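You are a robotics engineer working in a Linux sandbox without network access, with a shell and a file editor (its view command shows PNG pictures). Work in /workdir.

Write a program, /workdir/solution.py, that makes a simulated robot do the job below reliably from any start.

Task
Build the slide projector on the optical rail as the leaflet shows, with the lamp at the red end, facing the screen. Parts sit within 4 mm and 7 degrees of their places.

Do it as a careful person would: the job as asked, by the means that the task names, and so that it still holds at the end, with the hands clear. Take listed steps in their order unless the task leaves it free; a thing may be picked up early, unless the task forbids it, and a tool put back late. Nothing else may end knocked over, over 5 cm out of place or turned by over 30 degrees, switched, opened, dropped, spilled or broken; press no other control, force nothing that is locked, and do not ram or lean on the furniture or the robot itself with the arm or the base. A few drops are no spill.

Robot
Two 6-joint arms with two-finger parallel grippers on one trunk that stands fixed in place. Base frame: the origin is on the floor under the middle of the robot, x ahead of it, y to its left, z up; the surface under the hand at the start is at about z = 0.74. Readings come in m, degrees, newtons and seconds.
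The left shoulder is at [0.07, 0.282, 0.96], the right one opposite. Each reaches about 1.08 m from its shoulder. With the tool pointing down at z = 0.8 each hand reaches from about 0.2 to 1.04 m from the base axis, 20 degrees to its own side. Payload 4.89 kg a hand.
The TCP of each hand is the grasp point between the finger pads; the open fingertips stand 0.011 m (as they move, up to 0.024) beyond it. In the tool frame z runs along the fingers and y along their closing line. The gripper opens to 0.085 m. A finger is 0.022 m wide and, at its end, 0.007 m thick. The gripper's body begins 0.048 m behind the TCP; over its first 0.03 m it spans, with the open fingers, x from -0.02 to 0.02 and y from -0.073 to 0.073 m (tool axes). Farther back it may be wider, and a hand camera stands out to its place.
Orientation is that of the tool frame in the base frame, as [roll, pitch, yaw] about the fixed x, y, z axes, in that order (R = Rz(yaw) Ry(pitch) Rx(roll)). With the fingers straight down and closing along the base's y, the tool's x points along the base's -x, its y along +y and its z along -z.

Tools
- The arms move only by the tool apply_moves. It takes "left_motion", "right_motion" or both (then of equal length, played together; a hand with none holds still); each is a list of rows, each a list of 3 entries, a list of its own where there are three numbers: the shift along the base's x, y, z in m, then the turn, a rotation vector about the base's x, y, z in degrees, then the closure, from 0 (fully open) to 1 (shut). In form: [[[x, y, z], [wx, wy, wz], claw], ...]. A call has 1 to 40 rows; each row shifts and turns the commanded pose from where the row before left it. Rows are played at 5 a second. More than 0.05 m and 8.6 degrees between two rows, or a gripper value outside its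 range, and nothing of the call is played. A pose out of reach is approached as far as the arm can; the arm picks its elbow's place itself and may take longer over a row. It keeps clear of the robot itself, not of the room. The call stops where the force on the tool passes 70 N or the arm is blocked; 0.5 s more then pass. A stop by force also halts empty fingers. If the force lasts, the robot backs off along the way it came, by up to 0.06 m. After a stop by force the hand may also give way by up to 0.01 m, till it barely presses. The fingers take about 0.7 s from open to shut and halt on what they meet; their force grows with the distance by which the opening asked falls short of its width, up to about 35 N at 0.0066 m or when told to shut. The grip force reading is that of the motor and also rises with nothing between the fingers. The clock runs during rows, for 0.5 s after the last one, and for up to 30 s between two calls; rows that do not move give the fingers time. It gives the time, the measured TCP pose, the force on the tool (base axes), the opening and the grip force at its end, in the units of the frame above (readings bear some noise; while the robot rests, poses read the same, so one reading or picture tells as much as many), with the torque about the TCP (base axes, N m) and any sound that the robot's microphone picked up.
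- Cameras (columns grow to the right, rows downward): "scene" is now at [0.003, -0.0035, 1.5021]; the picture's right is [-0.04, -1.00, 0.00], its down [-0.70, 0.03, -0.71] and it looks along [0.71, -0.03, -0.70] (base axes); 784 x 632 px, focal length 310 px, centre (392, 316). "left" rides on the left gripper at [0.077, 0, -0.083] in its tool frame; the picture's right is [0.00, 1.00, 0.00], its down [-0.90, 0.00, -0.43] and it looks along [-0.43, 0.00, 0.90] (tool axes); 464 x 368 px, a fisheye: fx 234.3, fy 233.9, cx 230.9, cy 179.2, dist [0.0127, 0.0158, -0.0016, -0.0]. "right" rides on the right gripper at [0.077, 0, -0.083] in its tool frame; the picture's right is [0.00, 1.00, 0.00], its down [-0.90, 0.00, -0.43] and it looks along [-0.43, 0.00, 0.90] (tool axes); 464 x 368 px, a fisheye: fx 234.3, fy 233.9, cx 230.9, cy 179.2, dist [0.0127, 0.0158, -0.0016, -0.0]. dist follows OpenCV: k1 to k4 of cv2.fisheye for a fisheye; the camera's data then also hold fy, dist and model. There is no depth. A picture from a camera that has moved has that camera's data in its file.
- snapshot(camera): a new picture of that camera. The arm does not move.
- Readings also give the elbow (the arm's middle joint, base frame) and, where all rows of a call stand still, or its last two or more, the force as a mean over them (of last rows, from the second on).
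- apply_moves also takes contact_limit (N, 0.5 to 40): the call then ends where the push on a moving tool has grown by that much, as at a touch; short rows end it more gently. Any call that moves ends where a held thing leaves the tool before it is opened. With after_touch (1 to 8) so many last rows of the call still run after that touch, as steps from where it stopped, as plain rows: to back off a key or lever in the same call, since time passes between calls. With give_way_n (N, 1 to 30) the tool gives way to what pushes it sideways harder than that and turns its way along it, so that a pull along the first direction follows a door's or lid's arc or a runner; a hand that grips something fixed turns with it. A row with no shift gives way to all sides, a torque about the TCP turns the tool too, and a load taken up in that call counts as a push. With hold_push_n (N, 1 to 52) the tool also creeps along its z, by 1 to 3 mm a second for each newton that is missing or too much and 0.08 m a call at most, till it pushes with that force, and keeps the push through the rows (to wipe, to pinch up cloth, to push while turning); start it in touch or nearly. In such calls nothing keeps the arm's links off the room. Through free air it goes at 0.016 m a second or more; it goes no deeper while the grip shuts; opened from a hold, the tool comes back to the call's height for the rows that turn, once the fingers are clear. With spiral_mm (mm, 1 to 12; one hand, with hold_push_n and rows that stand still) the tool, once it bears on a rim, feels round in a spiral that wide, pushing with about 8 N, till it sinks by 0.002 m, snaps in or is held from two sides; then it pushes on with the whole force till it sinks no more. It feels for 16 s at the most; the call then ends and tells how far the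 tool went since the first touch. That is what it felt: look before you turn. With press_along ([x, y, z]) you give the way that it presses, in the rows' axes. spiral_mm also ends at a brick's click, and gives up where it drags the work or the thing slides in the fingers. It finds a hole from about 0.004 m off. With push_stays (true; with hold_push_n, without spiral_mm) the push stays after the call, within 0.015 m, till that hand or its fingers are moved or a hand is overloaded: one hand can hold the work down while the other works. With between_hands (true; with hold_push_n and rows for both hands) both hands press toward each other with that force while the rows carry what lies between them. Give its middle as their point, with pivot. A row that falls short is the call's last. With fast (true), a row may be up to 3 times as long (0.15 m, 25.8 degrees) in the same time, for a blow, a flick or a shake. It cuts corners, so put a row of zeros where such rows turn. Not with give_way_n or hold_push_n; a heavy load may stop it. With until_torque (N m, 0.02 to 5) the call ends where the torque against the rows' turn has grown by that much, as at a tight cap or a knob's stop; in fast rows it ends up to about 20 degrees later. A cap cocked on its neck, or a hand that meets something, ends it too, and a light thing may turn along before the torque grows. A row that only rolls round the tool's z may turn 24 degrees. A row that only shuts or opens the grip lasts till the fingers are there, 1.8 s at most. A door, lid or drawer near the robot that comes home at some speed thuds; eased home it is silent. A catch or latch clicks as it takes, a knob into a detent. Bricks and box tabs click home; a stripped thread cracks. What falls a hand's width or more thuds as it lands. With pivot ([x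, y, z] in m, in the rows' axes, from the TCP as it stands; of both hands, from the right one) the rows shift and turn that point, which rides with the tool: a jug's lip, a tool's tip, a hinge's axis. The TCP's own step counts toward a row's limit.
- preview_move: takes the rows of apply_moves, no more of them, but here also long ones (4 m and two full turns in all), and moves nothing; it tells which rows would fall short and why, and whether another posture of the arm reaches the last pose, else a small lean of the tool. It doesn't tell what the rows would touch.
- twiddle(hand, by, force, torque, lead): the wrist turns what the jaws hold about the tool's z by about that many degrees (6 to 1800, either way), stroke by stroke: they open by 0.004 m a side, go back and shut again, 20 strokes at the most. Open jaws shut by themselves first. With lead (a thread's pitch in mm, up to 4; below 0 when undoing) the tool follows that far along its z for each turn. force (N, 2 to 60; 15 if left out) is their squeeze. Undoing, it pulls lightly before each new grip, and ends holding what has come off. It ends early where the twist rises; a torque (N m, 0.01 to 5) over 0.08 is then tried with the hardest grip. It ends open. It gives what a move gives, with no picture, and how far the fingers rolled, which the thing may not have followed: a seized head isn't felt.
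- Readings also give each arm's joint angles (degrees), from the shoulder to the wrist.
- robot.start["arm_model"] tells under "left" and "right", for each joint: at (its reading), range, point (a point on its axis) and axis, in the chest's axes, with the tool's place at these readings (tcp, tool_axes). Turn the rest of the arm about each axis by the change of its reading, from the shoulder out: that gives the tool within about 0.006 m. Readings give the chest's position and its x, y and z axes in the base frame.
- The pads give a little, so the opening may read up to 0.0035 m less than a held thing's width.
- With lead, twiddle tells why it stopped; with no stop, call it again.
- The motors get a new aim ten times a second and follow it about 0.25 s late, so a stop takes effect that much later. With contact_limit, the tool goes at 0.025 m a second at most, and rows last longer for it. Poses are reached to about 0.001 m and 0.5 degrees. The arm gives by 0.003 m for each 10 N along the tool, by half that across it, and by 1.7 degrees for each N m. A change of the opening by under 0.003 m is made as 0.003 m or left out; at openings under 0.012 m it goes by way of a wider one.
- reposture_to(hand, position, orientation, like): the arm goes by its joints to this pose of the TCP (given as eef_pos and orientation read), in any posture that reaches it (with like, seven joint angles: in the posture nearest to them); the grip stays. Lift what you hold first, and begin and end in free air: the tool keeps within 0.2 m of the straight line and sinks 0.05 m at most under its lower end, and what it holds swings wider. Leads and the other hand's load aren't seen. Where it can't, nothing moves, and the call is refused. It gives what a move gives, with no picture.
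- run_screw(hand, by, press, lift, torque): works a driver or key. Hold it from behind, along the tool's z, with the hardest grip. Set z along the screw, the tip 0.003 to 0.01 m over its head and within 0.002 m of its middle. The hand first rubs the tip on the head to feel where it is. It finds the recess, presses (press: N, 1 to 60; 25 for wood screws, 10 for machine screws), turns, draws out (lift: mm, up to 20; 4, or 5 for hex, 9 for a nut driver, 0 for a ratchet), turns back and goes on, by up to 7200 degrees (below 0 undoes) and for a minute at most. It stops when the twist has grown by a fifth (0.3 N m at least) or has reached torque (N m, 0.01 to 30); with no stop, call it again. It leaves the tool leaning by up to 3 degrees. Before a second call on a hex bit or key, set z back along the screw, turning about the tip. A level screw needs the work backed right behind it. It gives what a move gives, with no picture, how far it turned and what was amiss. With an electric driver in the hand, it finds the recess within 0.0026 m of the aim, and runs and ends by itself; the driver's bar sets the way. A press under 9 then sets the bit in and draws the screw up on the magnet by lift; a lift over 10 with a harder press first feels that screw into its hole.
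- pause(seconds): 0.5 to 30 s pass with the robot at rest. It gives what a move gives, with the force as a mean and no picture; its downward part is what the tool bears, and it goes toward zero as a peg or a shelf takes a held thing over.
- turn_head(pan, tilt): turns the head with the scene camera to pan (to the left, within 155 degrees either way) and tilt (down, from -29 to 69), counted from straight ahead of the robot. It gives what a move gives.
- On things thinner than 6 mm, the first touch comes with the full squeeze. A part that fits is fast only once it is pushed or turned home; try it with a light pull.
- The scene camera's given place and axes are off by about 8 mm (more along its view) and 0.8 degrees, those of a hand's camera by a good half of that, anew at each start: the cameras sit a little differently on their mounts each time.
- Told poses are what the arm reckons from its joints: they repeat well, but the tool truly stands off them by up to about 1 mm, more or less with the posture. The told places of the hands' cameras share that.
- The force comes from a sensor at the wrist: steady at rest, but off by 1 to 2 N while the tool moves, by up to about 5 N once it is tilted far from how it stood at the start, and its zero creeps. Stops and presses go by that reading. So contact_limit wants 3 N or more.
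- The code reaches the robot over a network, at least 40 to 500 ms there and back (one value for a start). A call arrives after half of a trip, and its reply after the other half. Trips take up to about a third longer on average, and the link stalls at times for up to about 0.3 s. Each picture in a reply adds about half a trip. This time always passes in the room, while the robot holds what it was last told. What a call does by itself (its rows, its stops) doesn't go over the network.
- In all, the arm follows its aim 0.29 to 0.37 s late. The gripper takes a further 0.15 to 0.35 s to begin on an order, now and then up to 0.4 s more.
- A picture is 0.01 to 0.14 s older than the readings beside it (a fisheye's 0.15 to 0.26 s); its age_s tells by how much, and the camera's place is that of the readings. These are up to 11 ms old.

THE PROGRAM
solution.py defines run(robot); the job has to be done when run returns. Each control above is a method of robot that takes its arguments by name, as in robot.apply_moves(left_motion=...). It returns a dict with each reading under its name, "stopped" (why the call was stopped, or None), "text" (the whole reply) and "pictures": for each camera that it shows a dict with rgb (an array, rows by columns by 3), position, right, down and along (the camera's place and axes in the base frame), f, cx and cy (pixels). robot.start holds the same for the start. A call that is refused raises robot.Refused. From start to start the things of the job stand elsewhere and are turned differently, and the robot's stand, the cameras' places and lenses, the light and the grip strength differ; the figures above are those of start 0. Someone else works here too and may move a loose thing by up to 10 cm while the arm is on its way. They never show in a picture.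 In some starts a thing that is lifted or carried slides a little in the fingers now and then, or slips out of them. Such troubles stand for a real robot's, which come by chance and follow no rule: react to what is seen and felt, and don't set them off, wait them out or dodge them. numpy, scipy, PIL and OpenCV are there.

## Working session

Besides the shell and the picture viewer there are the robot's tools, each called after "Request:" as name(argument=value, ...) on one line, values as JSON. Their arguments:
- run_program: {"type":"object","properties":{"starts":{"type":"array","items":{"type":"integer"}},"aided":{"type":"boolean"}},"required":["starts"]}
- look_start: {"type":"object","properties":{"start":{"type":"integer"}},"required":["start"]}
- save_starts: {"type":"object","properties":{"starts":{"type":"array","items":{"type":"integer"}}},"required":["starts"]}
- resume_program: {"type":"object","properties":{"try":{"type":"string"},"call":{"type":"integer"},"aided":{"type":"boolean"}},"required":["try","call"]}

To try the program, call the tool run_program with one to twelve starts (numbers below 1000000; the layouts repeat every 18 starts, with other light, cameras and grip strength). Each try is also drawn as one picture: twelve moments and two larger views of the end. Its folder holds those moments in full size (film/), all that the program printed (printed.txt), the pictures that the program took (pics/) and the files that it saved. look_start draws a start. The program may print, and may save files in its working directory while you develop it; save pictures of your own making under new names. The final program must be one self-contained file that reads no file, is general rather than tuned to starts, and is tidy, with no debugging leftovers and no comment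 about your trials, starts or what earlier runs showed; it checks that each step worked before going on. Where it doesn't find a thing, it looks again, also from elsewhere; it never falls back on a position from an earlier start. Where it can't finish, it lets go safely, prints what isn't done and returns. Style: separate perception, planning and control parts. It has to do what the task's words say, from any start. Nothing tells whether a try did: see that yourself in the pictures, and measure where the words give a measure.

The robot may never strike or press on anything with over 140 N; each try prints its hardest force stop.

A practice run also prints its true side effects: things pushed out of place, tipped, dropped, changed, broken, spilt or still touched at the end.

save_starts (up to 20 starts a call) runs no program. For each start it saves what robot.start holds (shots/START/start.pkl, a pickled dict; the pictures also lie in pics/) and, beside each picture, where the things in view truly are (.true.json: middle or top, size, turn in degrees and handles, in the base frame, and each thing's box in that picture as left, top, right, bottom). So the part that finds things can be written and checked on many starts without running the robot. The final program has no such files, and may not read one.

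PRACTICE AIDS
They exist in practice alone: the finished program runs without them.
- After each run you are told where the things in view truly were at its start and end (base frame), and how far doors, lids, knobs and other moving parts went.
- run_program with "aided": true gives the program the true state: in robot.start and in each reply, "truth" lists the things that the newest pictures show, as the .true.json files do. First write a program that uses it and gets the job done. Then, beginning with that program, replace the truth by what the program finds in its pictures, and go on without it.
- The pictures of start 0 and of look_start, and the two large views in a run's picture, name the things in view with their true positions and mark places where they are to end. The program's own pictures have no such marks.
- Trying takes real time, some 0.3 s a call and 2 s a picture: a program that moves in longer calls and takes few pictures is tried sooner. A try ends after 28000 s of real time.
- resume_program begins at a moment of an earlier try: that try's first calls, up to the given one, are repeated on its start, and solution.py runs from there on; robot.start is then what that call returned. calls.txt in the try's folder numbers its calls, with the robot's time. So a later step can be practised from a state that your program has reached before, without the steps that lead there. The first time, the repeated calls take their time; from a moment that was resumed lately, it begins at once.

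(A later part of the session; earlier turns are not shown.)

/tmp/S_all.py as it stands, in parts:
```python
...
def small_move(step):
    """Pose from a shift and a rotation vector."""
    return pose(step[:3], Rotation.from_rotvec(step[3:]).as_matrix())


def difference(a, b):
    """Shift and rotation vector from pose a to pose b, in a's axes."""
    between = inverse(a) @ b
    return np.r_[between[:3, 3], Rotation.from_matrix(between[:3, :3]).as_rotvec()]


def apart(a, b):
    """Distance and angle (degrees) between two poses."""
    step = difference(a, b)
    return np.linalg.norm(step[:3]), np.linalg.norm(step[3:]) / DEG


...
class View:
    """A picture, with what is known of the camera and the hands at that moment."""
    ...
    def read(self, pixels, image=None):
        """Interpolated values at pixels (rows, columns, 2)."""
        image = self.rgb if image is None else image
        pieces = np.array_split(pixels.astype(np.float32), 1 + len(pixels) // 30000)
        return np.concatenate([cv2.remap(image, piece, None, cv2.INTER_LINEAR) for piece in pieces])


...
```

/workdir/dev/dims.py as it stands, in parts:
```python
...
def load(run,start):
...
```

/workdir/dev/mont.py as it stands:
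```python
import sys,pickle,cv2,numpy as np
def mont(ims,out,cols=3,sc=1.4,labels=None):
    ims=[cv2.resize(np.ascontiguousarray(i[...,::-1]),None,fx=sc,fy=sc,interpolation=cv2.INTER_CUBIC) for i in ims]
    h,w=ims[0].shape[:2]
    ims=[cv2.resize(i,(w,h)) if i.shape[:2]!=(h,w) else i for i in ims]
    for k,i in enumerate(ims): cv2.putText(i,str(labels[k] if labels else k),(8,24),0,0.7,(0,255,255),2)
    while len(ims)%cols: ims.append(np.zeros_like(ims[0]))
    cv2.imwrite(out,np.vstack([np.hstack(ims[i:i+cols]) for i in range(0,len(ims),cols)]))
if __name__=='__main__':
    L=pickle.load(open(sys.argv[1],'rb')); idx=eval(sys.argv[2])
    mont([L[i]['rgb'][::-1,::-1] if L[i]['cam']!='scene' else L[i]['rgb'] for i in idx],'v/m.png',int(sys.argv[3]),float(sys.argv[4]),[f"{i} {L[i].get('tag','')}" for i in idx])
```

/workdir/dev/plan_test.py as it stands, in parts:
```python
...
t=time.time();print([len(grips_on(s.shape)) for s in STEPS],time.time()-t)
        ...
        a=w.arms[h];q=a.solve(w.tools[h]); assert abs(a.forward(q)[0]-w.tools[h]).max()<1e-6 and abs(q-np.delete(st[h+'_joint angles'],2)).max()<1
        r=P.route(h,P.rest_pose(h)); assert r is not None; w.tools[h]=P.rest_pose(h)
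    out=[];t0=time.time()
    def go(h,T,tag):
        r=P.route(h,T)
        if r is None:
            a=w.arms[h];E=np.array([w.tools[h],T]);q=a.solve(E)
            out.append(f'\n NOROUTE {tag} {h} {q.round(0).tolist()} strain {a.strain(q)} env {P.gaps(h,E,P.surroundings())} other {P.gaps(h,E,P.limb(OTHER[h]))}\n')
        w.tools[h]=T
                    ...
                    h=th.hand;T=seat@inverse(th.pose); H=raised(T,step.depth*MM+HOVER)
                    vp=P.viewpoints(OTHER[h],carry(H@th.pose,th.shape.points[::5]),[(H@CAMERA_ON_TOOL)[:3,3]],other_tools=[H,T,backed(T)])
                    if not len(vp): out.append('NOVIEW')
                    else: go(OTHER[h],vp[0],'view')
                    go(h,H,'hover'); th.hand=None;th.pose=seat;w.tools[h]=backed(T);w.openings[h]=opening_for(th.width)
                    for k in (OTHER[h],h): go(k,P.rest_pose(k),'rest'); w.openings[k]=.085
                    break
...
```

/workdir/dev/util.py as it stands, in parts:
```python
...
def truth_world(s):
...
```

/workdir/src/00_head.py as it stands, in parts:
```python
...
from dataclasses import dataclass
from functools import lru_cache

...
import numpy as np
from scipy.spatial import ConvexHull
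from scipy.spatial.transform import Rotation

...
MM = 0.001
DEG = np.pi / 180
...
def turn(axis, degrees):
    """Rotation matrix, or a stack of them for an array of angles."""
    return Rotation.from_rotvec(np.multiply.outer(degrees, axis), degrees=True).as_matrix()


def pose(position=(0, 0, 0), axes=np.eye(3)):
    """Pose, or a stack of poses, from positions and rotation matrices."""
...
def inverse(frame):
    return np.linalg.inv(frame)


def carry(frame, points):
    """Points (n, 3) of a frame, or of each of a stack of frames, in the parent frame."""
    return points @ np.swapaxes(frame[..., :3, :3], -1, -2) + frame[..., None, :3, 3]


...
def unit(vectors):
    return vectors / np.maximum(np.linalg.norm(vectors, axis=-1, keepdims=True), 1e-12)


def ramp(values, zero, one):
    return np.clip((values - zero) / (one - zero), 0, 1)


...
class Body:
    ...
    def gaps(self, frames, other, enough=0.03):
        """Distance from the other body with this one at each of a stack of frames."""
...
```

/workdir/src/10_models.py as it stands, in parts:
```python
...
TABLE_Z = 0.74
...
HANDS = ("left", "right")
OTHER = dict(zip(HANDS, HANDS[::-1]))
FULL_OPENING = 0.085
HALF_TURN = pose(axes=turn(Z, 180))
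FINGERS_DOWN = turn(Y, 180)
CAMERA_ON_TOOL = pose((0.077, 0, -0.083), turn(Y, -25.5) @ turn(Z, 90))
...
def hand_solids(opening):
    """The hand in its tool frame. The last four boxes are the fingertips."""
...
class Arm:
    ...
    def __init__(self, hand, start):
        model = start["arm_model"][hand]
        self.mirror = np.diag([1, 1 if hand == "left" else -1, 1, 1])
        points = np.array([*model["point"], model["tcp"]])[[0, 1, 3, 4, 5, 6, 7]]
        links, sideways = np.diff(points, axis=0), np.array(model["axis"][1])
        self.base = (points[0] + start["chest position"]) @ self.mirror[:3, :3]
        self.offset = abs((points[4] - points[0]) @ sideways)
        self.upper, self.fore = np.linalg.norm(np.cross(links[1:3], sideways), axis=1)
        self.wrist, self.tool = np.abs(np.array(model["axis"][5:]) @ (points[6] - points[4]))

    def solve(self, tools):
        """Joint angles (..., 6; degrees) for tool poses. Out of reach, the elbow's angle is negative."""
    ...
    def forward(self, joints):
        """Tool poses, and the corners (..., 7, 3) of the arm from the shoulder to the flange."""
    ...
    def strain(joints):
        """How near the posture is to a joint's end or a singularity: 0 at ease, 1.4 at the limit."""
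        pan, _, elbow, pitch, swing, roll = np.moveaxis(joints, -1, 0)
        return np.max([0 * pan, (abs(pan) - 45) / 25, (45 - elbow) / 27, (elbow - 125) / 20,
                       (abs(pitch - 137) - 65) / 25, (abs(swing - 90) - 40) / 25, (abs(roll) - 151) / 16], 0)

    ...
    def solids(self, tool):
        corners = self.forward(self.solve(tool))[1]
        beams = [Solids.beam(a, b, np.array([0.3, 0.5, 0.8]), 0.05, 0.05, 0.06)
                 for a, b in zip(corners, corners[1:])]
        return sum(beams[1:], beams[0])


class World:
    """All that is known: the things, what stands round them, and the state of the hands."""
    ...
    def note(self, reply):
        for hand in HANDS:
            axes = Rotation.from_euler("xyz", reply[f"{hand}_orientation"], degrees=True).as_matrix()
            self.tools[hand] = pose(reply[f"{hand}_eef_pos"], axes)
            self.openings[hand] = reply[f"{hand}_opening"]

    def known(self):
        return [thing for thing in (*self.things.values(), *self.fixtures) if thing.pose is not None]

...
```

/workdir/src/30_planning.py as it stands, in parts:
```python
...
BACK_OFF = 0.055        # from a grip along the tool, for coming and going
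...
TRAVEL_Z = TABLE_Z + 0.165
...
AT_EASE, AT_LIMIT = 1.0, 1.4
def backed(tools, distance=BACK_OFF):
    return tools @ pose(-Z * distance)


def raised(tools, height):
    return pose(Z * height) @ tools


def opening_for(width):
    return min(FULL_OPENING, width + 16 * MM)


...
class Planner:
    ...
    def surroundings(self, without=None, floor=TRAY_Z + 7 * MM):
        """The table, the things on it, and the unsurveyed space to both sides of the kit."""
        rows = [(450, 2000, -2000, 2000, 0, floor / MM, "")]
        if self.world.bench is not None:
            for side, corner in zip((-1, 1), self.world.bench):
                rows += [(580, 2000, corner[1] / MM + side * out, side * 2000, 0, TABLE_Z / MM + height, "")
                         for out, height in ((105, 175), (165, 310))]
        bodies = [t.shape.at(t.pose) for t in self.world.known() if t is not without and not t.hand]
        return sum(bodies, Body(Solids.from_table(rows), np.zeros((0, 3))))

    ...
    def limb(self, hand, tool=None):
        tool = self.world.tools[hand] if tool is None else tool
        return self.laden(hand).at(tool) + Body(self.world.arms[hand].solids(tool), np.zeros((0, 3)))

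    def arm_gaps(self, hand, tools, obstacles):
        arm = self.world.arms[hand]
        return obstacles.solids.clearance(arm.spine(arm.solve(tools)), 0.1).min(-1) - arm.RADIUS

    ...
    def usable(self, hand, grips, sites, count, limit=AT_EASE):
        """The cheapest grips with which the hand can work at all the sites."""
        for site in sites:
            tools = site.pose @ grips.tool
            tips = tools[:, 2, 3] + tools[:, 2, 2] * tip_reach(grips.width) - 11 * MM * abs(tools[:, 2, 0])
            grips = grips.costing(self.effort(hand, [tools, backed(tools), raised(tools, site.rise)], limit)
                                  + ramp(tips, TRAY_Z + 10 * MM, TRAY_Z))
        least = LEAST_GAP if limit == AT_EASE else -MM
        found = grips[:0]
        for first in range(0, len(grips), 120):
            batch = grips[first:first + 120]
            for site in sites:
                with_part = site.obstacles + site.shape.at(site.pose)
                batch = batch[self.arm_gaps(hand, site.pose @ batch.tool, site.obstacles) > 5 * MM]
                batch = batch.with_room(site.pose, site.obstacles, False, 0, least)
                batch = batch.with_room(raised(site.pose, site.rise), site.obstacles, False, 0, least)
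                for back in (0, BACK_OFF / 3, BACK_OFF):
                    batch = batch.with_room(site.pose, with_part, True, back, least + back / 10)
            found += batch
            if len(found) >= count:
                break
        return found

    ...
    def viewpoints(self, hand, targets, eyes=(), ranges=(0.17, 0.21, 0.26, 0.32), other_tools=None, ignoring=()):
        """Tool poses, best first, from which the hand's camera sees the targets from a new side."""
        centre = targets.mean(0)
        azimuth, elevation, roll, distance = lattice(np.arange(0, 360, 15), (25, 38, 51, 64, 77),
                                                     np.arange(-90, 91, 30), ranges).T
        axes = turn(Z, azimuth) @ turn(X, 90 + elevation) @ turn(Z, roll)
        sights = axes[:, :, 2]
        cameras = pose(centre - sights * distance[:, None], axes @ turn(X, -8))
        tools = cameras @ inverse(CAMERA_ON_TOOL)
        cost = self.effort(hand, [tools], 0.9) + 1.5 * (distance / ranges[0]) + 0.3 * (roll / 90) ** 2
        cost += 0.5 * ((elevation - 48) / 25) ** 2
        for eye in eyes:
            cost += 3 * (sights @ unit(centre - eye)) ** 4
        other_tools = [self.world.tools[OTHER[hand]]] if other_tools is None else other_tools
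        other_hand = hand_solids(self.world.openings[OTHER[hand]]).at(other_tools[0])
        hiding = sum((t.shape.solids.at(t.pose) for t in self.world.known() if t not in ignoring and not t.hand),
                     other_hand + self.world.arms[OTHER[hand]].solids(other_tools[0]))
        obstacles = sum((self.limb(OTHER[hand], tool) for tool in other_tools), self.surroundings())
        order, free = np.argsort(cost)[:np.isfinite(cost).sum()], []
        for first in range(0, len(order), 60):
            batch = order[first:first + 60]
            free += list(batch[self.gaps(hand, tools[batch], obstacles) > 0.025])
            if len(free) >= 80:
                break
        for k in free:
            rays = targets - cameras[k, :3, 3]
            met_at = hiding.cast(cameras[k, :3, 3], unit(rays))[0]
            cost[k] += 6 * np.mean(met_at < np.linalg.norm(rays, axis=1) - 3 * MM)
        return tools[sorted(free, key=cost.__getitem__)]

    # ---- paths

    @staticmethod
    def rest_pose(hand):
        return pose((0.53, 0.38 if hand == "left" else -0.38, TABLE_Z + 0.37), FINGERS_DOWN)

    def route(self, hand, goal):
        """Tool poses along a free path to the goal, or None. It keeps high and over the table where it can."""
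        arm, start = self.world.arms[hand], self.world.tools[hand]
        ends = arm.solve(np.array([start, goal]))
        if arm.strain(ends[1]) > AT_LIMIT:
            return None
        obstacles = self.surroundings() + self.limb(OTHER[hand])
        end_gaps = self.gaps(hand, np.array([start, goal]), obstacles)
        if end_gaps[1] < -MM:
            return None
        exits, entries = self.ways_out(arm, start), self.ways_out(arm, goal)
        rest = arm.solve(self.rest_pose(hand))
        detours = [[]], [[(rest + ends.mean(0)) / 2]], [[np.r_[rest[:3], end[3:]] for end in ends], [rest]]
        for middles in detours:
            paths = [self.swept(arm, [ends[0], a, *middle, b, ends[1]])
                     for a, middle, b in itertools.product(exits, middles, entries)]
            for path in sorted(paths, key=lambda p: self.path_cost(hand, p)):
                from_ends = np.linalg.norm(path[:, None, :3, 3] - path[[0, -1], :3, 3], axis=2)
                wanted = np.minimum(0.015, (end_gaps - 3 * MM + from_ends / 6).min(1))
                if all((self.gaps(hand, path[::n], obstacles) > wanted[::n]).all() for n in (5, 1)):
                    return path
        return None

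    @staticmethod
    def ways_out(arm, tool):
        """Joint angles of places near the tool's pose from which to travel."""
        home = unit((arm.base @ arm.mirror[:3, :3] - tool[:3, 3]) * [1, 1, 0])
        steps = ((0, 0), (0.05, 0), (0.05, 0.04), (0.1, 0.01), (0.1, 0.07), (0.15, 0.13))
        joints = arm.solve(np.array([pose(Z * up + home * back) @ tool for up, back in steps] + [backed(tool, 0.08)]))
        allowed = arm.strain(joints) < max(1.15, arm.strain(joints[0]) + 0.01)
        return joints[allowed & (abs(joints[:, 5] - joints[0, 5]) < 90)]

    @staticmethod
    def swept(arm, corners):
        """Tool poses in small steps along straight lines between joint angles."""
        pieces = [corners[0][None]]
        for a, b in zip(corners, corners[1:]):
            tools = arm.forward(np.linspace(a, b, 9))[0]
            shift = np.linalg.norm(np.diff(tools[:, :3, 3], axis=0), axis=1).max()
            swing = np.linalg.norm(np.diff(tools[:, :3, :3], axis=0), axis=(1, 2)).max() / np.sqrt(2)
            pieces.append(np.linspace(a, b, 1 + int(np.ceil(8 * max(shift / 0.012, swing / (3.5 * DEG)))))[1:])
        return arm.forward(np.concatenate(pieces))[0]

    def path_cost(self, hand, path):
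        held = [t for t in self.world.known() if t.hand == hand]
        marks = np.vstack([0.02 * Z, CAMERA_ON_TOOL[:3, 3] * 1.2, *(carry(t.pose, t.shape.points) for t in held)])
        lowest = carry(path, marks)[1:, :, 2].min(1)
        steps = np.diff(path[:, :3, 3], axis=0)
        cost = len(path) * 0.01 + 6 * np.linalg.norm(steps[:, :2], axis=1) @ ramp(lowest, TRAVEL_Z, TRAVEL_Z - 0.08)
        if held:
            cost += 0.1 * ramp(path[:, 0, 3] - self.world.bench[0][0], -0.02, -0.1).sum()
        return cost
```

```bash
cd /workdir && cat > /tmp/t.py <<'E'
import sys; sys.path.insert(0,'/workdir/dev')
from util import *
from mont import mont
ims=[];lab=[]
for s in range(18,58):
    st=pickle.load(open(f'shots/{s}/start.pkl','rb'))
    for c in ('left','scene','right'):
        i=st['pictures'][c]['rgb']; ims.append(i[::-1,::-1] if c!='scene' else i); lab.append(s if c=='left' else '')
    if s<40: print(s,st['left_eef_pos'],st['right_eef_pos'],st['head pan, tilt'],[t['centre'] for t in json.load(open(f'shots/{s}/pics/000_scene.true.json'))['things'] if t['name']=='optical rail'])
mont(ims,'v/m.png',12,.35,lab)
E
python3 /tmp/t.py
```

```text
18 [0.5607, 0.28, 1.0113] [0.531, -0.18, 1.0206] [1.0, 37.6] [[0.855, 0.003, 0.766]]
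19 [0.6532, 0.3984, 1.0663] [0.6338, -0.1179, 1.0406] [5.6, 43.0] [[0.86, 0.02, 0.766]]
20 [0.547, 0.4046, 0.9991] [0.429, -0.5593, 1.0949] [3.8, 48.5] [[0.92, 0.112, 0.766]]
21 [0.5691, 0.2289, 1.0748] [0.6731, -0.3221, 1.0179] [-0.6, 40.7] [[0.894, -0.043, 0.766]]
22 [0.5398, 0.3529, 1.0454] [0.6506, -0.1013, 1.0063] [2.3, 44.1] [[0.834, 0.125, 0.766]]
23 [0.5693, 0.221, 1.0757] [0.6382, -0.2073, 1.0729] [4.5, 43.5] [[0.789, -0.046, 0.766]]
24 [0.5084, 0.2365, 1.0597] [0.6509, -0.2639, 0.9984] [-3.4, 43.9] [[0.788, -0.021, 0.766]]
25 [0.5686, 0.3091, 1.0041] [0.592, -0.1713, 1.0543] [4.5, 39.3] [[0.9, -0.051, 0.766]]
26 [0.6418, 0.2034, 1.0526] [0.5337, -0.1723, 1.0195] [-2.9, 42.9] [[0.846, -0.057, 0.766]]
27 [0.7135, 0.3512, 0.9887] [0.5699, -0.2214, 1.0604] [4.0, 43.2] [[0.813, 0.031, 0.766]]
28 [0.5958, 0.2968, 1.0364] [0.544, -0.1365, 0.9944] [4.4, 42.8] [[0.854, 0.062, 0.766]]
29 [0.5005, 0.2533, 1.0954] [0.5458, -0.1278, 1.0801] [2.5, 44.6] [[0.77, 0.031, 0.766]]
30 [0.6121, 0.3242, 1.0733] [0.5506, -0.1051, 1.016] [7.2, 39.1] [[0.904, 0.097, 0.766]]
31 [0.3912, 0.6064, 0.9951] [0.4992, -0.255, 1.0768] [-2.8, 44.4] [[0.797, -0.079, 0.766]]
32 [0.672, 0.3835, 1.0424] [0.6184, -0.1201, 1.0647] [1.9, 44.3] [[0.786, 0.066, 0.766]]
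33 [0.6091, 0.3859, 1.0251] [0.6048, -0.1243, 1.0378] [8.8, 42.3] [[0.801, 0.08, 0.766]]
34 [0.568, 0.304, 1.0079] [0.5276, -0.1892, 1.0888] [3.4, 43.6] [[0.816, 0.02, 0.766]]
35 [0.5317, 0.344, 1.0884] [0.5446, -0.1322, 1.0402] [5.9, 43.4] [[0.79, 0.078, 0.766]]
36 [0.6766, 0.3962, 1.019] [0.5452, -0.1303, 1.0691] [5.2, 37.7] [[0.855, 0.003, 0.766]]
37 [0.574, 0.2753, 1.0684] [0.5409, -0.1459, 1.0674] [9.8, 37.6] [[0.86, 0.02, 0.766]]
38 [0.6584, 0.3498, 0.9918] [0.6681, -0.2378, 1.0292] [-3.1, 34.1] [[0.92, 0.112, 0.766]]
39 [0.6989, 0.372, 1.0201] [0.6154, -0.31, 1.0527] [1.3, 32.6] [[0.894, -0.043, 0.766]]
```

View /workdir/v/m.png

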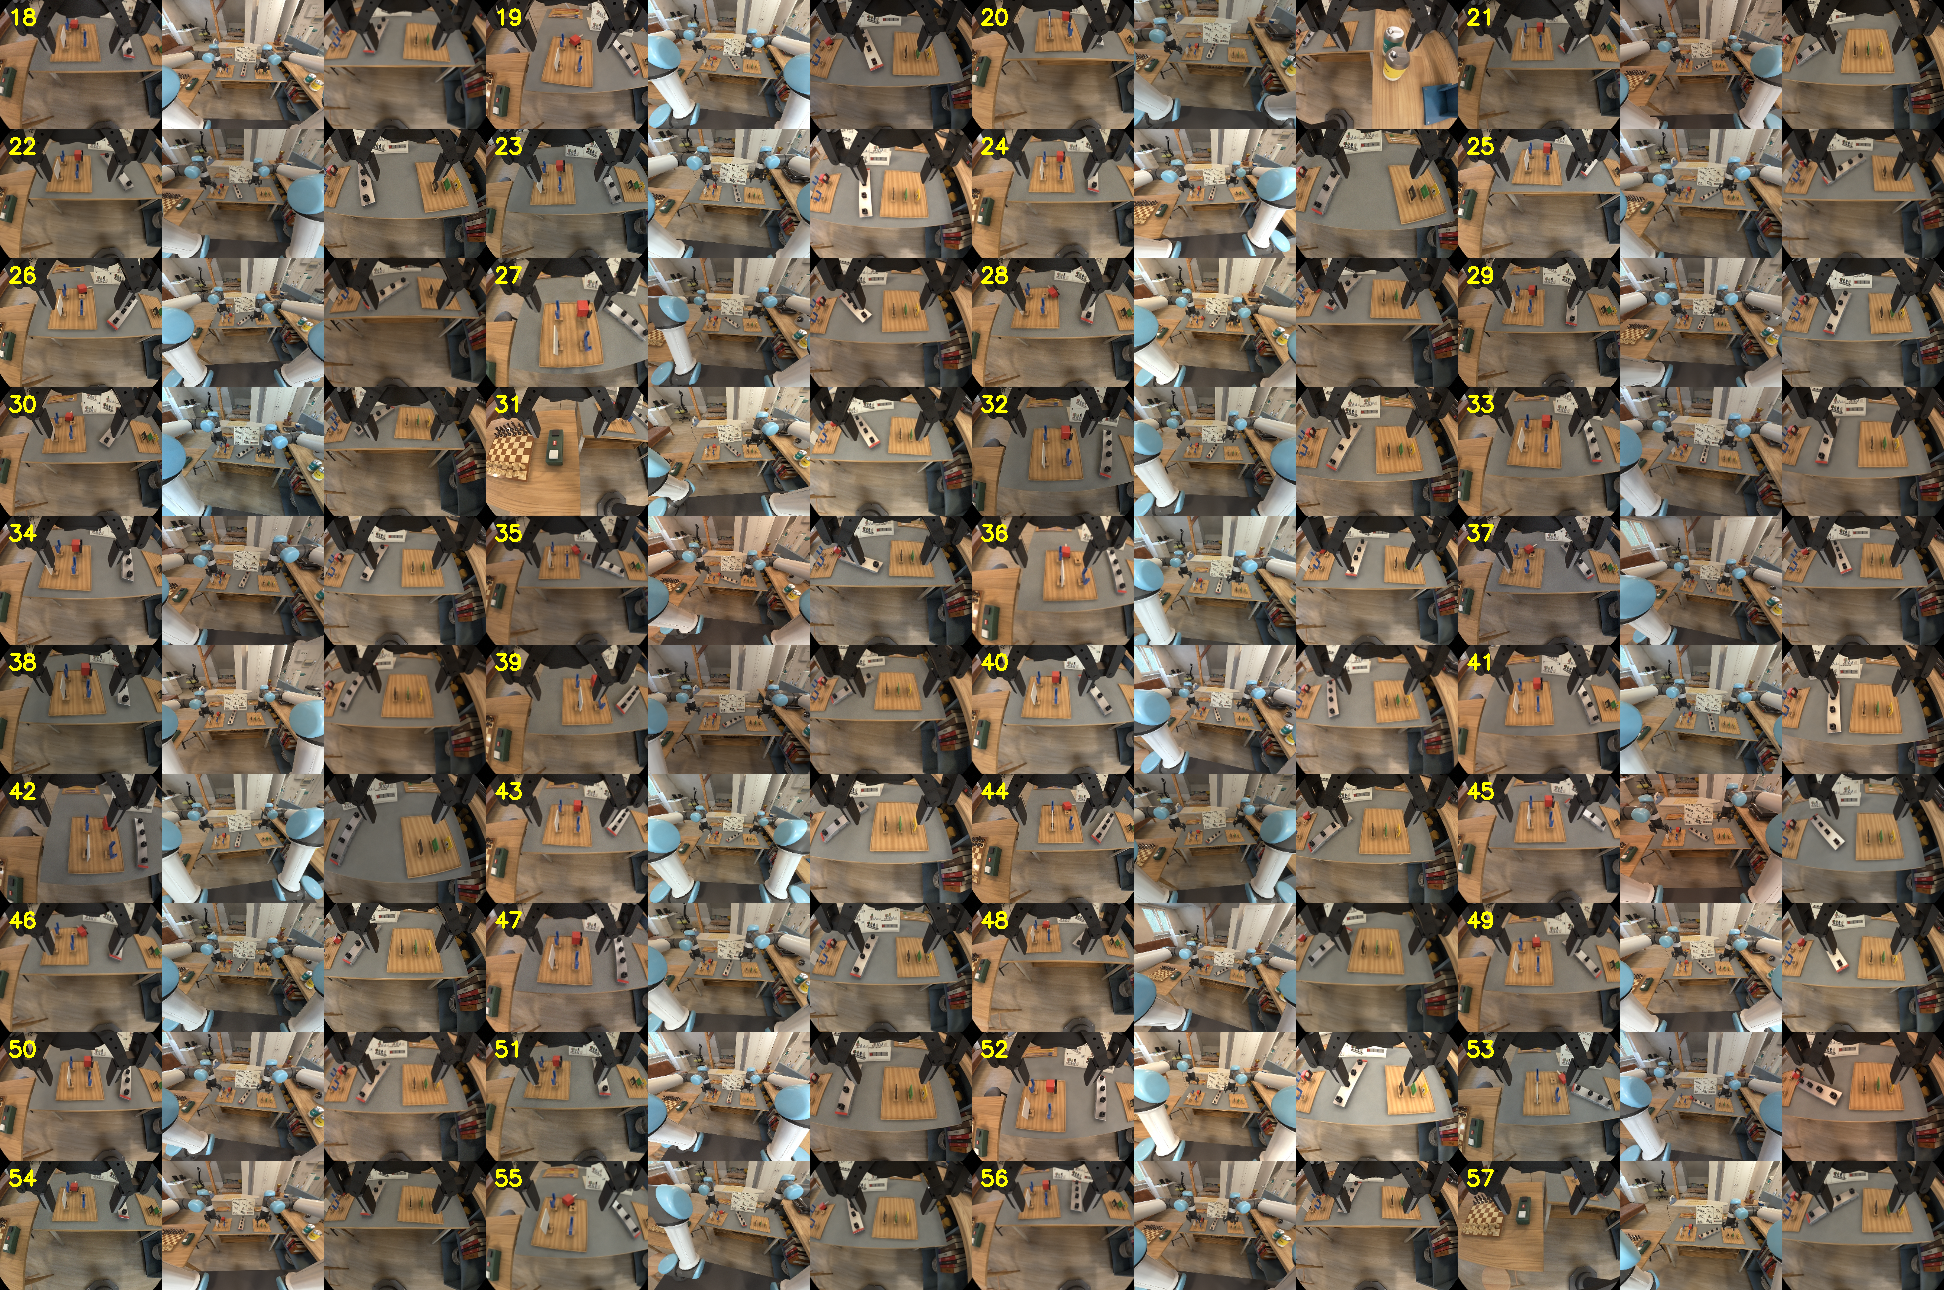

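```bash
cd /workdir && python3 - <<'E'
p='src/30_planning.py';s=open(p).read()
a=s.index("    # ---- paths")
s=s[:a]+'''    # ---- paths

    def route(self, hand, goal):
        """Tool poses along a free path to the goal, or None. It keeps high and over the table where it can."""
        arm, ends = self.world.arms[hand], np.array([self.world.tools[hand], goal])
        obstacles = self.surroundings() + self.limb(OTHER[hand])
        end_gaps = self.gaps(hand, ends, obstacles)
        if arm.strain(arm.solve(goal)) > AT_LIMIT or end_gaps[1] < -8 * MM:
            return None
        stops = self.stops(hand, ends)
        costs = np.abs(stops[:, None] - stops).max(2) * 0.004 + 0.04
        legs = {}
        while len(legs) < 500:
            reached, before = dijkstra(costs, indices=0, return_predecessors=True)
            if np.isinf(reached[1]):
                break
            chain = [1]
            while chain[0]:
                chain.insert(0, before[chain[0]])
            pairs = list(zip(chain, chain[1:]))
            untried = [pair for pair in pairs if pair not in legs]
            if not untried:
                return np.concatenate([legs[pair] for pair in pairs])
            a, b = untried[-(len(legs) % 2)]
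            legs[a, b] = leg = self.swept(arm, stops[a], stops[b])
            from_ends = np.linalg.norm(leg[:, None, :3, 3] - ends[:, :3, 3], axis=2)
            wanted = np.minimum(0.015, (end_gaps - 3 * MM + from_ends / 8).min(1))
            free = all((self.gaps(hand, leg[::n], obstacles) > wanted[::n]).all() for n in (5, 1))
            costs[a, b] += self.path_cost(hand, leg) if free else np.inf
        return None

    def stops(self, hand, ends):
        """Joint angles of the two ends, of places above and behind them, and of places scattered between."""
        arm = self.world.arms[hand]
        home = unit((arm.base @ arm.mirror[:3, :3] - ends[:, :3, 3]) * [1, 1, 0])
        steps = ((0, 0), (0.05, 0), (0.05, 0.04), (0.1, 0.01), (0.1, 0.07), (0.15, 0.13), (0.22, 0.2))
        near = arm.solve(np.concatenate([pose(Z * up + home * back) @ ends for up, back in steps] + [backed(ends)]))
        rest, chance = arm.solve(rest_pose(hand)), np.random.default_rng(0)
        shares = chance.uniform(0, 1, (2, 30, 2)).repeat(3, axis=2)
        between = near[0] + shares[0] * (near[1] - near[0])
        stops = np.vstack([near, between + shares[1] * (rest - between), rest])
        return stops[arm.strain(stops) <= max(1.15, *arm.strain(near[:2]))]

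    @staticmethod
    def swept(arm, start, end):
        """Tool poses in small steps along a straight line between joint angles."""
        tools = arm.forward(np.linspace(start, end, 9))[0]
        shift = np.linalg.norm(np.diff(tools[:, :3, 3], axis=0), axis=1).max()
        swing = np.linalg.norm(np.diff(tools[:, :3, :3], axis=0), axis=(1, 2)).max() / np.sqrt(2)
        return arm.forward(np.linspace(start, end, 2 + int(8 * max(shift / 0.012, swing / (4 * DEG))))[1:])[0]

    def path_cost(self, hand, path):
        held = [t for t in self.world.known() if t.hand == hand]
        marks = np.vstack([0.02 * Z, CAMERA_ON_TOOL[:3, 3] * 1.2, *(carry(t.pose, t.shape.points) for t in held)])
        lowest = carry(path, marks)[1:, :, 2].min(1)
        steps = np.diff(path[:, :3, 3], axis=0)
        cost = len(path) * 0.002 + 4 * np.linalg.norm(steps[:, :2], axis=1) @ ramp(lowest, TRAVEL_Z, TRAVEL_Z - 0.08)
        if held:
            cost += 0.1 * ramp(path[:, 0, 3] - self.world.bench[0][0], -0.02, -0.1).sum()
        return cost
'''
s=s.replace('''def opening_for(width):''','''def rest_pose(hand):
    return pose((0.42, 0.45 * SIDE[hand], TABLE_Z + 0.39), FINGERS_DOWN)


def looking_at(target, azimuth, elevation, distance, roll=0):
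    """Tool pose, or poses, with the target in the free middle of the hand camera's picture."""
    axes = turn(Z, 90 + azimuth) @ turn(X, 90 + elevation) @ turn(Z, roll)
    eye = target - axes[..., 2] * np.asarray(distance)[..., None]
    return pose(eye, axes @ turn(X, -8)) @ inverse(CAMERA_ON_TOOL)


def opening_for(width):''')
s=s.replace('''        axes = turn(Z, azimuth) @ turn(X, 90 + elevation) @ turn(Z, roll)
        sights = axes[:, :, 2]
        cameras = pose(centre - sights * distance[:, None], axes @ turn(X, -8))
        tools = cameras @ inverse(CAMERA_ON_TOOL)
''','''        tools = looking_at(centre, azimuth, elevation, distance, roll)
        cameras = tools @ CAMERA_ON_TOOL
        sights = unit(centre - cameras[:, :3, 3])
''')
s=s.replace("rows += [(580, 2000, corner","rows += [(200, 2000, corner")
open(p,'w').write(s)
p='src/10_models.py';s=open(p).read()
s=s.replace('OTHER = dict(zip(HANDS, HANDS[::-1]))\n','OTHER = {"left": "right", "right": "left"}\nSIDE = {"left": 1, "right": -1}\n').replace('1 if hand == "left" else -1','SIDE[hand]')
open(p,'w').write(s)
p='src/00_head.py';s=open(p).read()
s=s.replace('from scipy.spatial import ConvexHull\n','from scipy.sparse.csgraph import dijkstra\n').replace("import lru_cache","import cached_property, lru_cache")
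open(p,'w').write(s)
p='dev/plan_test.py';s=open(p).read()
s=s.replace('P.rest_pose','rest_pose').replace("                    vp=P.viewpoints","                    go(h,H,'hover')\n                    vp=P.viewpoints").replace("go(h,H,'hover'); th.hand","th.hand")
s=s.replace("r=P.route(h,T)\n","t1=time.time();r=P.route(h,T)\n        if time.time()-t1>1.5: out.append(f'(slow {tag} {time.time()-t1:.1f})')\n")
open(p,'w').write(s)
E
(python3 dev/plan_test.py "range(9)" > /tmp/a.txt 2>&1 &  python3 dev/plan_test.py "range(9,18)" > /tmp/b.txt 2>&1; wait); cat /tmp/a.txt /tmp/b.txt
cat > /tmp/t.py <<'E'
import sys; sys.path.insert(0,'/workdir/dev')
from util import *
w,st=truth_world(0);a=w.arms['left']
for x,y,az,el,d in [(.82,.33,0,50,.42),(.85,.3,-45,65,.42),(.86,.04,-60,52,.4),(1.0,.03,-8,33,.56),(.83,.33,55,55,.4),  (.9,.2,0,75,.38),(.75,.4,20,80,.42),(.72,.1,-20,80,.38),(1,.35,25,45,.45)]:
    T=looking_at(np.array([x,y,.76]),az,el,d);q=a.solve(T);print(T[:3,3],(T@CAMERA_ON_TOOL)[:3,3],q.round(),a.strain(q))
print(a.solve(rest_pose('left')))
E
python3 /tmp/t.py
```

```text
[1630, 1482, 1482, 1644, 1730, 1730, 1730] 1.0967981815338135
0 | L46/50/0.8 | L60/10/0.5 | L60/20/0.5 | L80/50/3.3 | R4/0/0.7 | R50/10/1.0 | R4/40/0.7 11s
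1 | L46/70/1.8 | L60/10/0.6 | L60/30/0.6 | L4/30/2.8 | R4/0/0.8 | R50/10/1.0 | L4/30/0.6 11s
2 | L40/10/0.8 R46/90/0.2 L46/40/1.6 | L60/30/0.5 | L60/10/0.8 | L4/0/0.8 | L4/50/1.2 R62/90/0.1 L50/40/1.5 | R50/50/0.7 L62/90/0.2 R4/60/2.5 | L4/40/0.9 19s
3 | L40/10/0.5 | L60/30/0.6 | L60/10/2.8 R60/80/0.2 L60/30/1.5 | L4/10/1.6 R4/60/1.0 | R4/10/1.1 | R50/40/2.6 | R4/20/0.4 14s
4 | L46/20/0.5 | L60/30/0.5 | L60/0/0.5 | L4/0/0.8 | L50/40/2.5 | R50/30/1.5 | L4/40/0.8 11s
5 | L46/30/0.9 | R60/30/0.5 | L60/30/0.6 | L4/0/0.8 | R50/20/1.2 | R50/10/1.0 | R4/0/0.4 12s
6 | L40/0/0.3 | L60/0/0.5 | L60/20/0.5 | R4/40/1.3 | R4/0/0.7 | R4/0/0.4 | R4/10/0.4 14s
7 | L40/10/0.4 | L60/20/0.6 | L60/30/1.7 | L4/10/1.6 R4/60/1.0 | R4/10/1.0 | R50/40/1.8 | R4/20/0.5 13s
8 | L46/70/2.4 
 NOROUTE rest left [[5.0, 51.0, 110.0, 226.0, 53.0, -16.0], [-27.0, -22.0, 109.0, 88.0, 90.0, -27.0]] strain [ 0.9495 -0.    ] env [-0.0251  0.03  ] other [0.03 0.03]
 | L60/10/0.5 | L60/20/2.2 | R4/50/2.8 | R4/0/0.7 | R50/10/1.1 | R4/10/0.4 12s
[1630, 1482, 1482, 1644, 1730, 1730, 1730] 1.07871675491333
9 | L40/10/0.4 | R60/30/0.5 | L60/30/0.6 | L4/0/0.8 | R50/30/1.5 | R50/20/1.2 | R4/0/0.4 11s
10 | L52/50/1.4 | L60/0/0.5 | L60/20/0.5 | L80/40/3.1 | R4/10/1.0 | R50/20/1.4 | R4/30/0.6 10s
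11 | L40/0/0.3 | L60/0/0.5 | L60/20/0.5 | L80/40/3.1 | R4/0/0.7 | R50/10/1.0 | R4/10/0.4 10s
12 | L46/70/0.4 R46/150/0.3 L46/40/1.0 | L60/30/0.5 | L12/0/1.1 | L4/0/0.8 | L50/40/2.6 | L4/50/2.6 | L4/30/0.6 18s
13 | L46/90/0.6 R40/0/0.3 | R60/20/0.5 | L60/30/0.6 | L4/30/1.1 | R4/0/0.7 | R4/20/0.5 | R4/10/0.5 11s
14 | L40/0/0.3 | L60/0/0.5 | L60/20/0.5 | L80/40/3.1 | R4/0/0.7 | R50/10/1.0 | R4/20/0.5 10s
15 | L40/0/0.3 | L60/0/0.5 | L60/20/0.5 | L80/40/3.1 | R4/0/0.7 | R50/10/1.0 | L4/10/0.5 11s
16 | L46/30/0.8 | L60/30/0.5 | L60/30/0.5 | L4/0/0.8 | R50/30/1.5 | R50/20/1.2 | R4/10/0.4 10s
17 | L52/100/1.0 R46/40/0.7 | L60/30/0.6 | L60/30/0.6 | L4/0/0.7 | R50/30/1.6 | R50/20/1.2 | R4/10/0.4 13s
[0.6529 0.33   1.0345] [0.55   0.33   1.0817] [ -5.   6. 109. 137.  88.  -5.] -0.0
[0.7861 0.3639 1.0684] [0.7245 0.4255 1.1406] [ -8.  28.  67.  99.  84. -53.] -0.0
[0.7875 0.1656 1.0244] [0.7369 0.2533 1.0752] [  4.  31.  73. 116.  73. -54.] 0.0
[0.646  0.0797 1.0499] [0.5349 0.0954 1.065 ] [ 22.  14. 106. 159.  99.  11.] 0.0
[0.7548 0.2227 1.0317] [0.6984 0.1421 1.0877] [ 10.  29.  73. 110. 106.  64.] 0.0
[0.875  0.2    1.0408] [0.8016 0.2    1.1271] [ 6. 60. 12. 70. 90.  6.] 1.2153769887018857
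[0.743  0.3975 1.0813] [0.6815 0.3751 1.1736] [-10.  29.  60.  82.  89.  10.] -0.0
[0.7196 0.1002 1.0419] [0.658  0.1226 1.1342] [16. 38. 52. 83. 91. -4.] 0.0
[0.8082 0.2606 1.0401] [0.7116 0.2155 1.0782] [  6.  28.  80. 132. 104.  28.] 0.0
[-26.5745 -21.56   109.1149  87.555   90.     -26.5745]
```

```bash
cd /workdir && python3 - <<'E'
p='src/30_planning.py';s=open(p).read()
s=s.replace('''                batch = batch[self.arm_gaps(hand, site.pose @ batch.tool, site.obstacles) > 5 * MM]
''','''                for back in (0, BACK_OFF):
                    batch = batch[self.arm_gaps(hand, backed(site.pose @ batch.tool, back), site.obstacles) > 4 * least]
''')
open(p,'w').write(s)
E
cat > src/40_control.py <<'E'

# ======================================================================================
# Control
# ======================================================================================


class Setback(Exception):
    """Something did not go as planned; the step is taken up again from what is seen then."""


class Control:
    def __init__(self, robot, world):
        self.robot, self.world, self.reply = robot, world, robot.start
        self.claws = {hand: 0.0 for hand in HANDS}
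        self.mounts = {hand: np.eye(4) for hand in HANDS}

    def play(self, hand, path, **limits):
        """Move the tool through the poses, one row for each. Returns why it stopped early, or None."""
        for first in range(0, len(path), 40):
            poses = np.concatenate([self.world.tools[hand][None], path[first:first + 40]])
            shifts = np.diff(poses[:, :3, 3], axis=0)
            turns = Rotation.from_matrix(poses[1:, :3, :3] @ poses[:-1, :3, :3].transpose(0, 2, 1))
            rows = [[shift.round(6).tolist(), swing.round(4).tolist(), self.claws[hand]]
                    for shift, swing in zip(shifts, turns.as_rotvec(degrees=True))]
            try:
                self.reply = self.robot.apply_moves(**{f"{hand}_motion": rows}, **limits)
            except self.robot.Refused as refusal:
                raise Setback(f"a move was refused: {refusal}") from refusal
            self.world.note(self.reply)
            if self.reply["stopped"]:
                return self.reply["stopped"]
            distance, angle = apart(self.world.tools[hand], poses[-1])
            if not limits and (distance > 8 * MM or angle > 4):
                return "it fell short"
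        return None

    def follow(self, hand, path):
        """Travel a finely stepped path: slowly at its ends, three steps to a row between them."""
        chosen, last = [], self.world.tools[hand]
        for k, tool in enumerate(path[:-1]):
            distance, angle = apart(last, path[k + 1])
            if distance > min(0.038, 0.012 + 0.003 * min(k, len(path) - 2 - k)) or angle > 8.3:
                chosen.append(last := tool)
        stopped = self.play(hand, np.array(chosen + [path[-1]] * 3))
        if stopped:
            raise Setback(f"the {hand} arm stopped on its way: {stopped}")

    def straight(self, hand, goal, pace=10 * MM, **limits):
        start = self.world.tools[hand]
        distance, angle = apart(start, goal)
        shares = np.linspace(0, 1, 2 + int(max(distance / pace, angle / 3)))[1:]
        line = [start @ small_move(difference(start, goal) * share) for share in shares]
        return self.play(hand, np.array(line + [goal] * 2), **limits)

    def set_opening(self, hand, opening):
        self.claws[hand] = float(np.clip(1 - opening / FULL_OPENING, 0, 1))
        self.play(hand, np.array([self.world.tools[hand]] * 3))

    def force(self, hand):
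        return np.array(self.reply[f"{hand}_force"])

    def look(self, hand):
        picture = self.robot.snapshot(camera=hand)["pictures"][hand]
        return View(hand, picture, self.mounts, dict(self.world.tools), self.world.robot_solids())
E
python3 - <<'E'
p='/workdir/src/10_models.py';s=open(p).read()
s=s.replace('''    def known(self):''','''    def robot_solids(self):
        left, right = (hand_solids(self.openings[hand]).at(self.tools[hand]) + self.arms[hand].solids(self.tools[hand])
                       for hand in HANDS)
        return left + right

    def known(self):''')
open(p,'w').write(s)
E
cat > dev/hook.py <<'E'


# ---- development recorder
import pickle as _pk, time as _tm, traceback as _tb
np.set_printoptions(precision=4, suppress=True, linewidth=170)
class _Rec:
    def __init__(s, robot):
        s._r = robot; s.start = robot.start; s.Refused = robot.Refused; s.log = [('start', {}, robot.start)]
    def __getattr__(s, name):
        def call(**kw):
            r = getattr(s._r, name)(**kw); s.log.append((name, kw, r))
            if r.get('stopped') or 'reach' in r['text'] or 'sound' in r['text'].lower():
                print('   #', len(s.log) - 1, name, 'stopped:', r.get('stopped'), '|', [l for l in r['text'].split('\n') if not l.startswith(('left_', 'right_', 'chest', 'head', 'time'))])
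            return r
        return call
_run = run
def run(robot):
    global REC
    REC = rec = _Rec(robot); t = _tm.process_time()
    try: _run(rec)
    except Exception: print(_tb.format_exc())
    finally:
        print('calls', len(rec.log), 'pics', sum(l[0] == 'snapshot' for l in rec.log), 'cpu', round(_tm.process_time() - t), 'time', [l[2]['time'] for l in rec.log if 'time' in l[2]][-1])
        _pk.dump(rec.log, open('rec.pkl', 'wb'))
E
cat > dev/e3.py <<'E'
SWEEPS = (((0.82, 0.33, 0, 50, 0.42), (1.0, 0.03, -8, 33, 0.56), (0.83, 0.33, 55, 55, 0.4), (0.86, 0.04, -60, 52, 0.4), (0.85, 0.3, -45, 65, 0.42)),)
def run(robot):
    w=World(robot.start); P=Planner(w); C=Control(robot,w)
    for h in HANDS:
        C.straight(h,raised(w.tools[h],rest_pose(h)[2,3]-w.tools[h][2,3]),.025)
    for h in HANDS: C.follow(h,P.route(h,rest_pose(h)))
    for h in HANDS:
        for x,y,az,el,d in SWEEPS[0]:
            T=looking_at(np.array([x,y*SIDE[h],.76]),az*SIDE[h],el,d)
            C.follow(h,P.route(h,T)); print(h,difference(T,w.tools[h])*[1000,1000,1000,57,57,57],C.force(h),C.reply['time'])
            C.look(h)
        for k in range(3):
            C.straight(h,T); print(' again',difference(T,w.tools[h])*[1000,1000,1000,57,57,57])
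        for o in (.02,0,.076,.062,.028,.085):
            C.set_opening(h,o); print(o,w.openings[h],C.reply['time'],difference(T,w.tools[h])*[1000,1000,1000,57,57,57])
        C.follow(h,P.route(h,rest_pose(h)))
E
cat src/*.py dev/e3.py dev/hook.py > solution.py
```

```text
(no output)
```

Request:
run_program(starts=[13], aided=true)

```text
start 13: the program ran to its end; ended at 106 s after 44 calls; force stops 0; side effects: none; picture: runs/007_start13/film.png
truly, at the start (base frame, m): optical rail middle [0.797, -0.079, 0.766], turned 35.0 degrees; projector lamp middle [0.914, 0.216, 0.771], turned 172.0 degrees; slot holder middle [0.705, 0.199, 0.793], turned -90.0 degrees; slot holder middle [0.835, 0.299, 0.793], turned -90.0 degrees; projection screen middle [0.705, 0.299, 0.807], turned -90.0 degrees; colour filter middle [0.731, -0.38, 0.776], turned -94.0 degrees; arrow slide middle [0.727, -0.445, 0.776], turned -94.0 degrees; mounted lens middle [0.735, -0.316, 0.776], turned -94.0 degrees; optics post tray middle [0.775, 0.249, 0.753], turned -90.0 degrees; optics mount tray middle [0.771, -0.383, 0.751], turned -94.0 degrees
truly, at the end (base frame, m): optical rail middle [0.797, -0.079, 0.766], turned 35.0 degrees; projector lamp middle [0.914, 0.216, 0.771], turned 172.0 degrees; slot holder middle [0.705, 0.199, 0.793], turned -90.0 degrees; slot holder middle [0.835, 0.299, 0.793], turned -90.0 degrees; projection screen middle [0.705, 0.299, 0.807], turned -90.0 degrees; colour filter middle [0.731, -0.38, 0.776], turned -94.0 degrees; arrow slide middle [0.727, -0.445, 0.776], turned -94.0 degrees; mounted lens middle [0.735, -0.316, 0.776], turned -94.0 degrees; empty can middle [0.445, -0.76, 0.957], turned 180.0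 degrees; empty can middle [0.36, -0.76, 0.957], turned 180.0 degrees; white player clock key middle [0.445, 0.66, 0.786], slid to -0.0 (shut 0.0, open 0.003); clock reset key middle [0.5, 0.66, 0.783], slid to -0.0 (shut 0.0, open 0.003); black player clock key middle [0.555, 0.66, 0.786], slid to -0.0 (shut 0.0, open 0.003); chess clock middle [0.5, 0.66, 0.752], turned 180.0 degrees
truly, parts that move: white player clock key slides from 0 (shut) to 3 (open) mm: -0 at the start, -0 to -0 on the way, -0 at the end; clock reset key slides from 0 (shut) to 3 (open) mm: -0 at the start, -0 to -0 on the way, -0 at the end; black player clock key slides from 0 (shut) to 3 (open) mm: -0 at the start, -0 to -0 on the way, -0 at the end
left [-0.686   0.1     0.0929 -0.1374  0.199  -0.0918] [0.4 0.8 0.9] 17.5
left [0.2012 0.1332 0.004  0.0269 0.0993 0.1537] [0.9 1.1 1.3] 22.1
left [ 0.3967  0.3258  0.2489 -0.0693 -0.2985  0.0945] [ 0.1 -0.3  0.4] 26.3
left [-0.0985  0.4596 -0.0417  0.2934 -0.001  -0.2795] [0.5 0.7 0.9] 31.2
left [-0.0958 -0.      0.0226 -0.2725 -0.0005  0.1973] [ 0.2 -0.2  0.4] 35.6
 again [-0.28    0.0707  0.2485  0.1121  0.398   0.0983]
 again [ 0.3476 -0.2828 -0.9436  0.0462 -0.3983 -0.394 ]
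 again [-0.1577  0.      0.6359  0.1121  0.398   0.0983]
0.02 0.0199 43.2 [-0.0876  0.0707  0.6267  0.1121  0.398   0.0983]
0 0.0 45.1 [-0.1006  0.0707  0.5275  0.1121  0.398   0.0983]
0.076 0.0756 47.5 [-0.0876  0.0707  0.6267  0.1121  0.398   0.0983]
0.062 0.0615 49.5 [-0.0876  0.0707  0.6267  0.1121  0.398   0.0983]
0.028 0.0275 51.7 [-0.1006  0.0707  0.5275  0.1121  0.398   0.0983]
0.085 0.0853 54.1 [-0.0876  0.0707  0.6267  0.1121  0.398   0.0983]
right [ 0.2379  0.5    -0.2898  0.0995  0.199  -0.0002] [-0.3  0.2  0.7] 63.7
right [-0.1614 -0.5138  0.4325  0.     -0.199  -0.    ] [-1.2  0.   0.5] 68.5
right [-0.1142 -0.6126 -0.0094 -0.199  -0.199  -0.0003] [-0.7  0.1 -0.5] 72.7
right [-0.5844 -0.023   0.2468  0.0348  0.      0.0932] [0.  0.1 0.6] 77.5
right [-0.236   0.      0.041   0.1861  0.0993 -0.0988] [ 0.1  0.1 -0.2] 82.0
 again [-0.223  -0.1414  0.1402  0.1861  0.0993 -0.0988]
 again [-0.0827 -0.1414  0.1217 -0.0995 -0.2985 -0.0003]
 again [ 0.6053  0.2828 -0.0697 -0.4974  0.0995  0.0004]
0.02 0.0199 89.5 [ 0.6053  0.1414 -0.0697 -0.3979  0.199   0.0007]
0 0.0 91.5 [ 0.6053  0.1414 -0.0697 -0.3979  0.199   0.0007]
0.076 0.0764 93.8 [ 0.6053  0.1414 -0.0697 -0.3979  0.199   0.0007]
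0.062 0.0624 96.0 [ 0.6053  0.1414 -0.0697 -0.3979  0.199   0.0007]
0.028 0.0283 98.2 [ 0.6053  0.1414 -0.0697 -0.3979  0.199   0.0007]
0.085 0.0853 100.8 [ 0.6053  0.1414 -0.0697 -0.3979  0.199   0.0007]
calls 45 pics 10 cpu 1 time 106.1
```

```bash
cd /workdir && python3 - <<'E'
s=open('dev/e3.py').read()
a=s.index("        for k in range(3)");b=s.index("        C.follow(h,P.route(h,rest_pose(h)))")
s=s[:a]+s[b:]
s=s.replace("; print(h,difference(T,w.tools[h])*[1000,1000,1000,57,57,57],C.force(h),C.reply['time'])","")
open('dev/e3.py','w').write(s)
E
cat src/*.py dev/e3.py dev/hook.py > solution.py; python3 - <<'E'
import pickle
L=pickle.load(open('/workdir/runs/007_start13/rec.pkl','rb'))
r=[l for l in L if l[0]=='snapshot'][1][2]
print(r.keys()); 
for t in r['truth']: print(t)
print(L[3][2]['text'], L[3][2].keys())
E
```

```text
dict_keys(['stopped', 'text', 'taken', 'truth', 'pictures'])
{'name': 'optical rail', 'centre': [0.797, -0.079, 0.766], 'size': [0.32, 0.07, 0.052], 'yaw': 35.0, 'tilt': 0, 'foot_top_z': [0.74, 0.792]}
{'name': 'projector lamp', 'centre': [0.914, 0.216, 0.771], 'size': [0.052, 0.06, 0.102], 'yaw': 172.0, 'tilt': 90, 'foot_top_z': [0.745, 0.797]}
{'name': 'slot holder', 'centre': [0.705, 0.199, 0.793], 'size': [0.012, 0.06, 0.096], 'yaw': -90.0, 'tilt': 0, 'foot_top_z': [0.745, 0.841]}
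{'name': 'slot holder', 'centre': [0.835, 0.299, 0.793], 'size': [0.012, 0.06, 0.096], 'yaw': -90.0, 'tilt': 0, 'foot_top_z': [0.745, 0.841]}
{'name': 'projection screen', 'centre': [0.705, 0.299, 0.807], 'size': [0.012, 0.08, 0.124], 'yaw': -90.0, 'tilt': 0, 'foot_top_z': [0.745, 0.869]}
{'name': 'colour filter', 'centre': [0.731, -0.38, 0.776], 'size': [0.004, 0.05, 0.062], 'yaw': -94.0, 'tilt': 0, 'foot_top_z': [0.745, 0.807]}
{'name': 'arrow slide', 'centre': [0.727, -0.445, 0.776], 'size': [0.004, 0.05, 0.062], 'yaw': -94.0, 'tilt': 0, 'foot_top_z': [0.745, 0.807]}
{'name': 'mounted lens', 'centre': [0.735, -0.316, 0.776], 'size': [0.004, 0.05, 0.062], 'yaw': -94.0, 'tilt': 0, 'foot_top_z': [0.745, 0.807]}
{'name': 'empty can', 'centre': [0.445, -0.76, 0.957], 'size': [0.066, 0.064, 0.115], 'yaw': 180.0, 'tilt': 0, 'foot_top_z': [0.9, 1.015]}
{'name': 'empty can', 'centre': [0.36, -0.76, 0.957], 'size': [0.066, 0.064, 0.115], 'yaw': 180.0, 'tilt': 0, 'foot_top_z': [0.9, 1.015]}
{'name': 'optics post tray', 'centre': [0.775, 0.249, 0.753], 'size': [0.26, 0.31, 0.027], 'yaw': -90.0, 'tilt': 0, 'foot_top_z': [0.74, 0.767]}
time: 8.6
left_eef_pos: [0.4196, 0.4495, 1.1301]
left_orientation: [180.0, 0.1, -180.0]
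left_force: [0.2, -0.8, 0.0]
left_mean force: [0.16, -0.28, 0.19]
left_ft_torque: [0.13, 0.06, -0.01]
left_opening: 0.0853
left_gripper_force: 0.1
left_joint angles: [-26.5, -21.6, 0.0, 109.1, 87.6, 90.0, -26.5]
left_elbow: [-0.077, 0.344, 1.355]
right_eef_pos: [0.5293, -0.1846, 1.13]
right_orientation: [180.0, 0.0, -180.0]
right_force: [0.3, -0.1, 0.0]
right_mean force: [0.24, -0.13, 0.02]
right_ft_torque: [0.02, 0.04, 0.0]
right_opening: 0.0853
right_gripper_force: 0.1
right_joint angles: [11.8, 2.1, 0.0, 89.8, 91.9, 90.0, 11.9]
right_elbow: [0.0741, -0.4101, 1.3851]
left joints allow a turn about the tool's z of: [140.0, -200.0]
chest position: [0.0001, 0.0, 0.96]
chest axes: [[1.0, 0.0, 0.0], [0.0, 1.0, 0.0], [0.0, 0.0, 1.0]]
head pan, tilt: [-1.4, 44.0] dict_keys(['stopped', 'text', 'time', 'left_eef_pos', 'left_orientation', 'left_force', 'left_mean force', 'left_ft_torque', 'left_opening', 'left_gripper_force', 'left_joint angles', 'left_elbow', 'right_eef_pos', 'right_orientation', 'right_force', 'right_mean force', 'right_ft_torque', 'right_opening', 'right_gripper_force', 'right_joint angles', 'right_elbow', "left joints allow a turn about the tool's z of", 'chest position', 'chest axes', 'head pan, tilt', 'truth', 'pictures'])
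```

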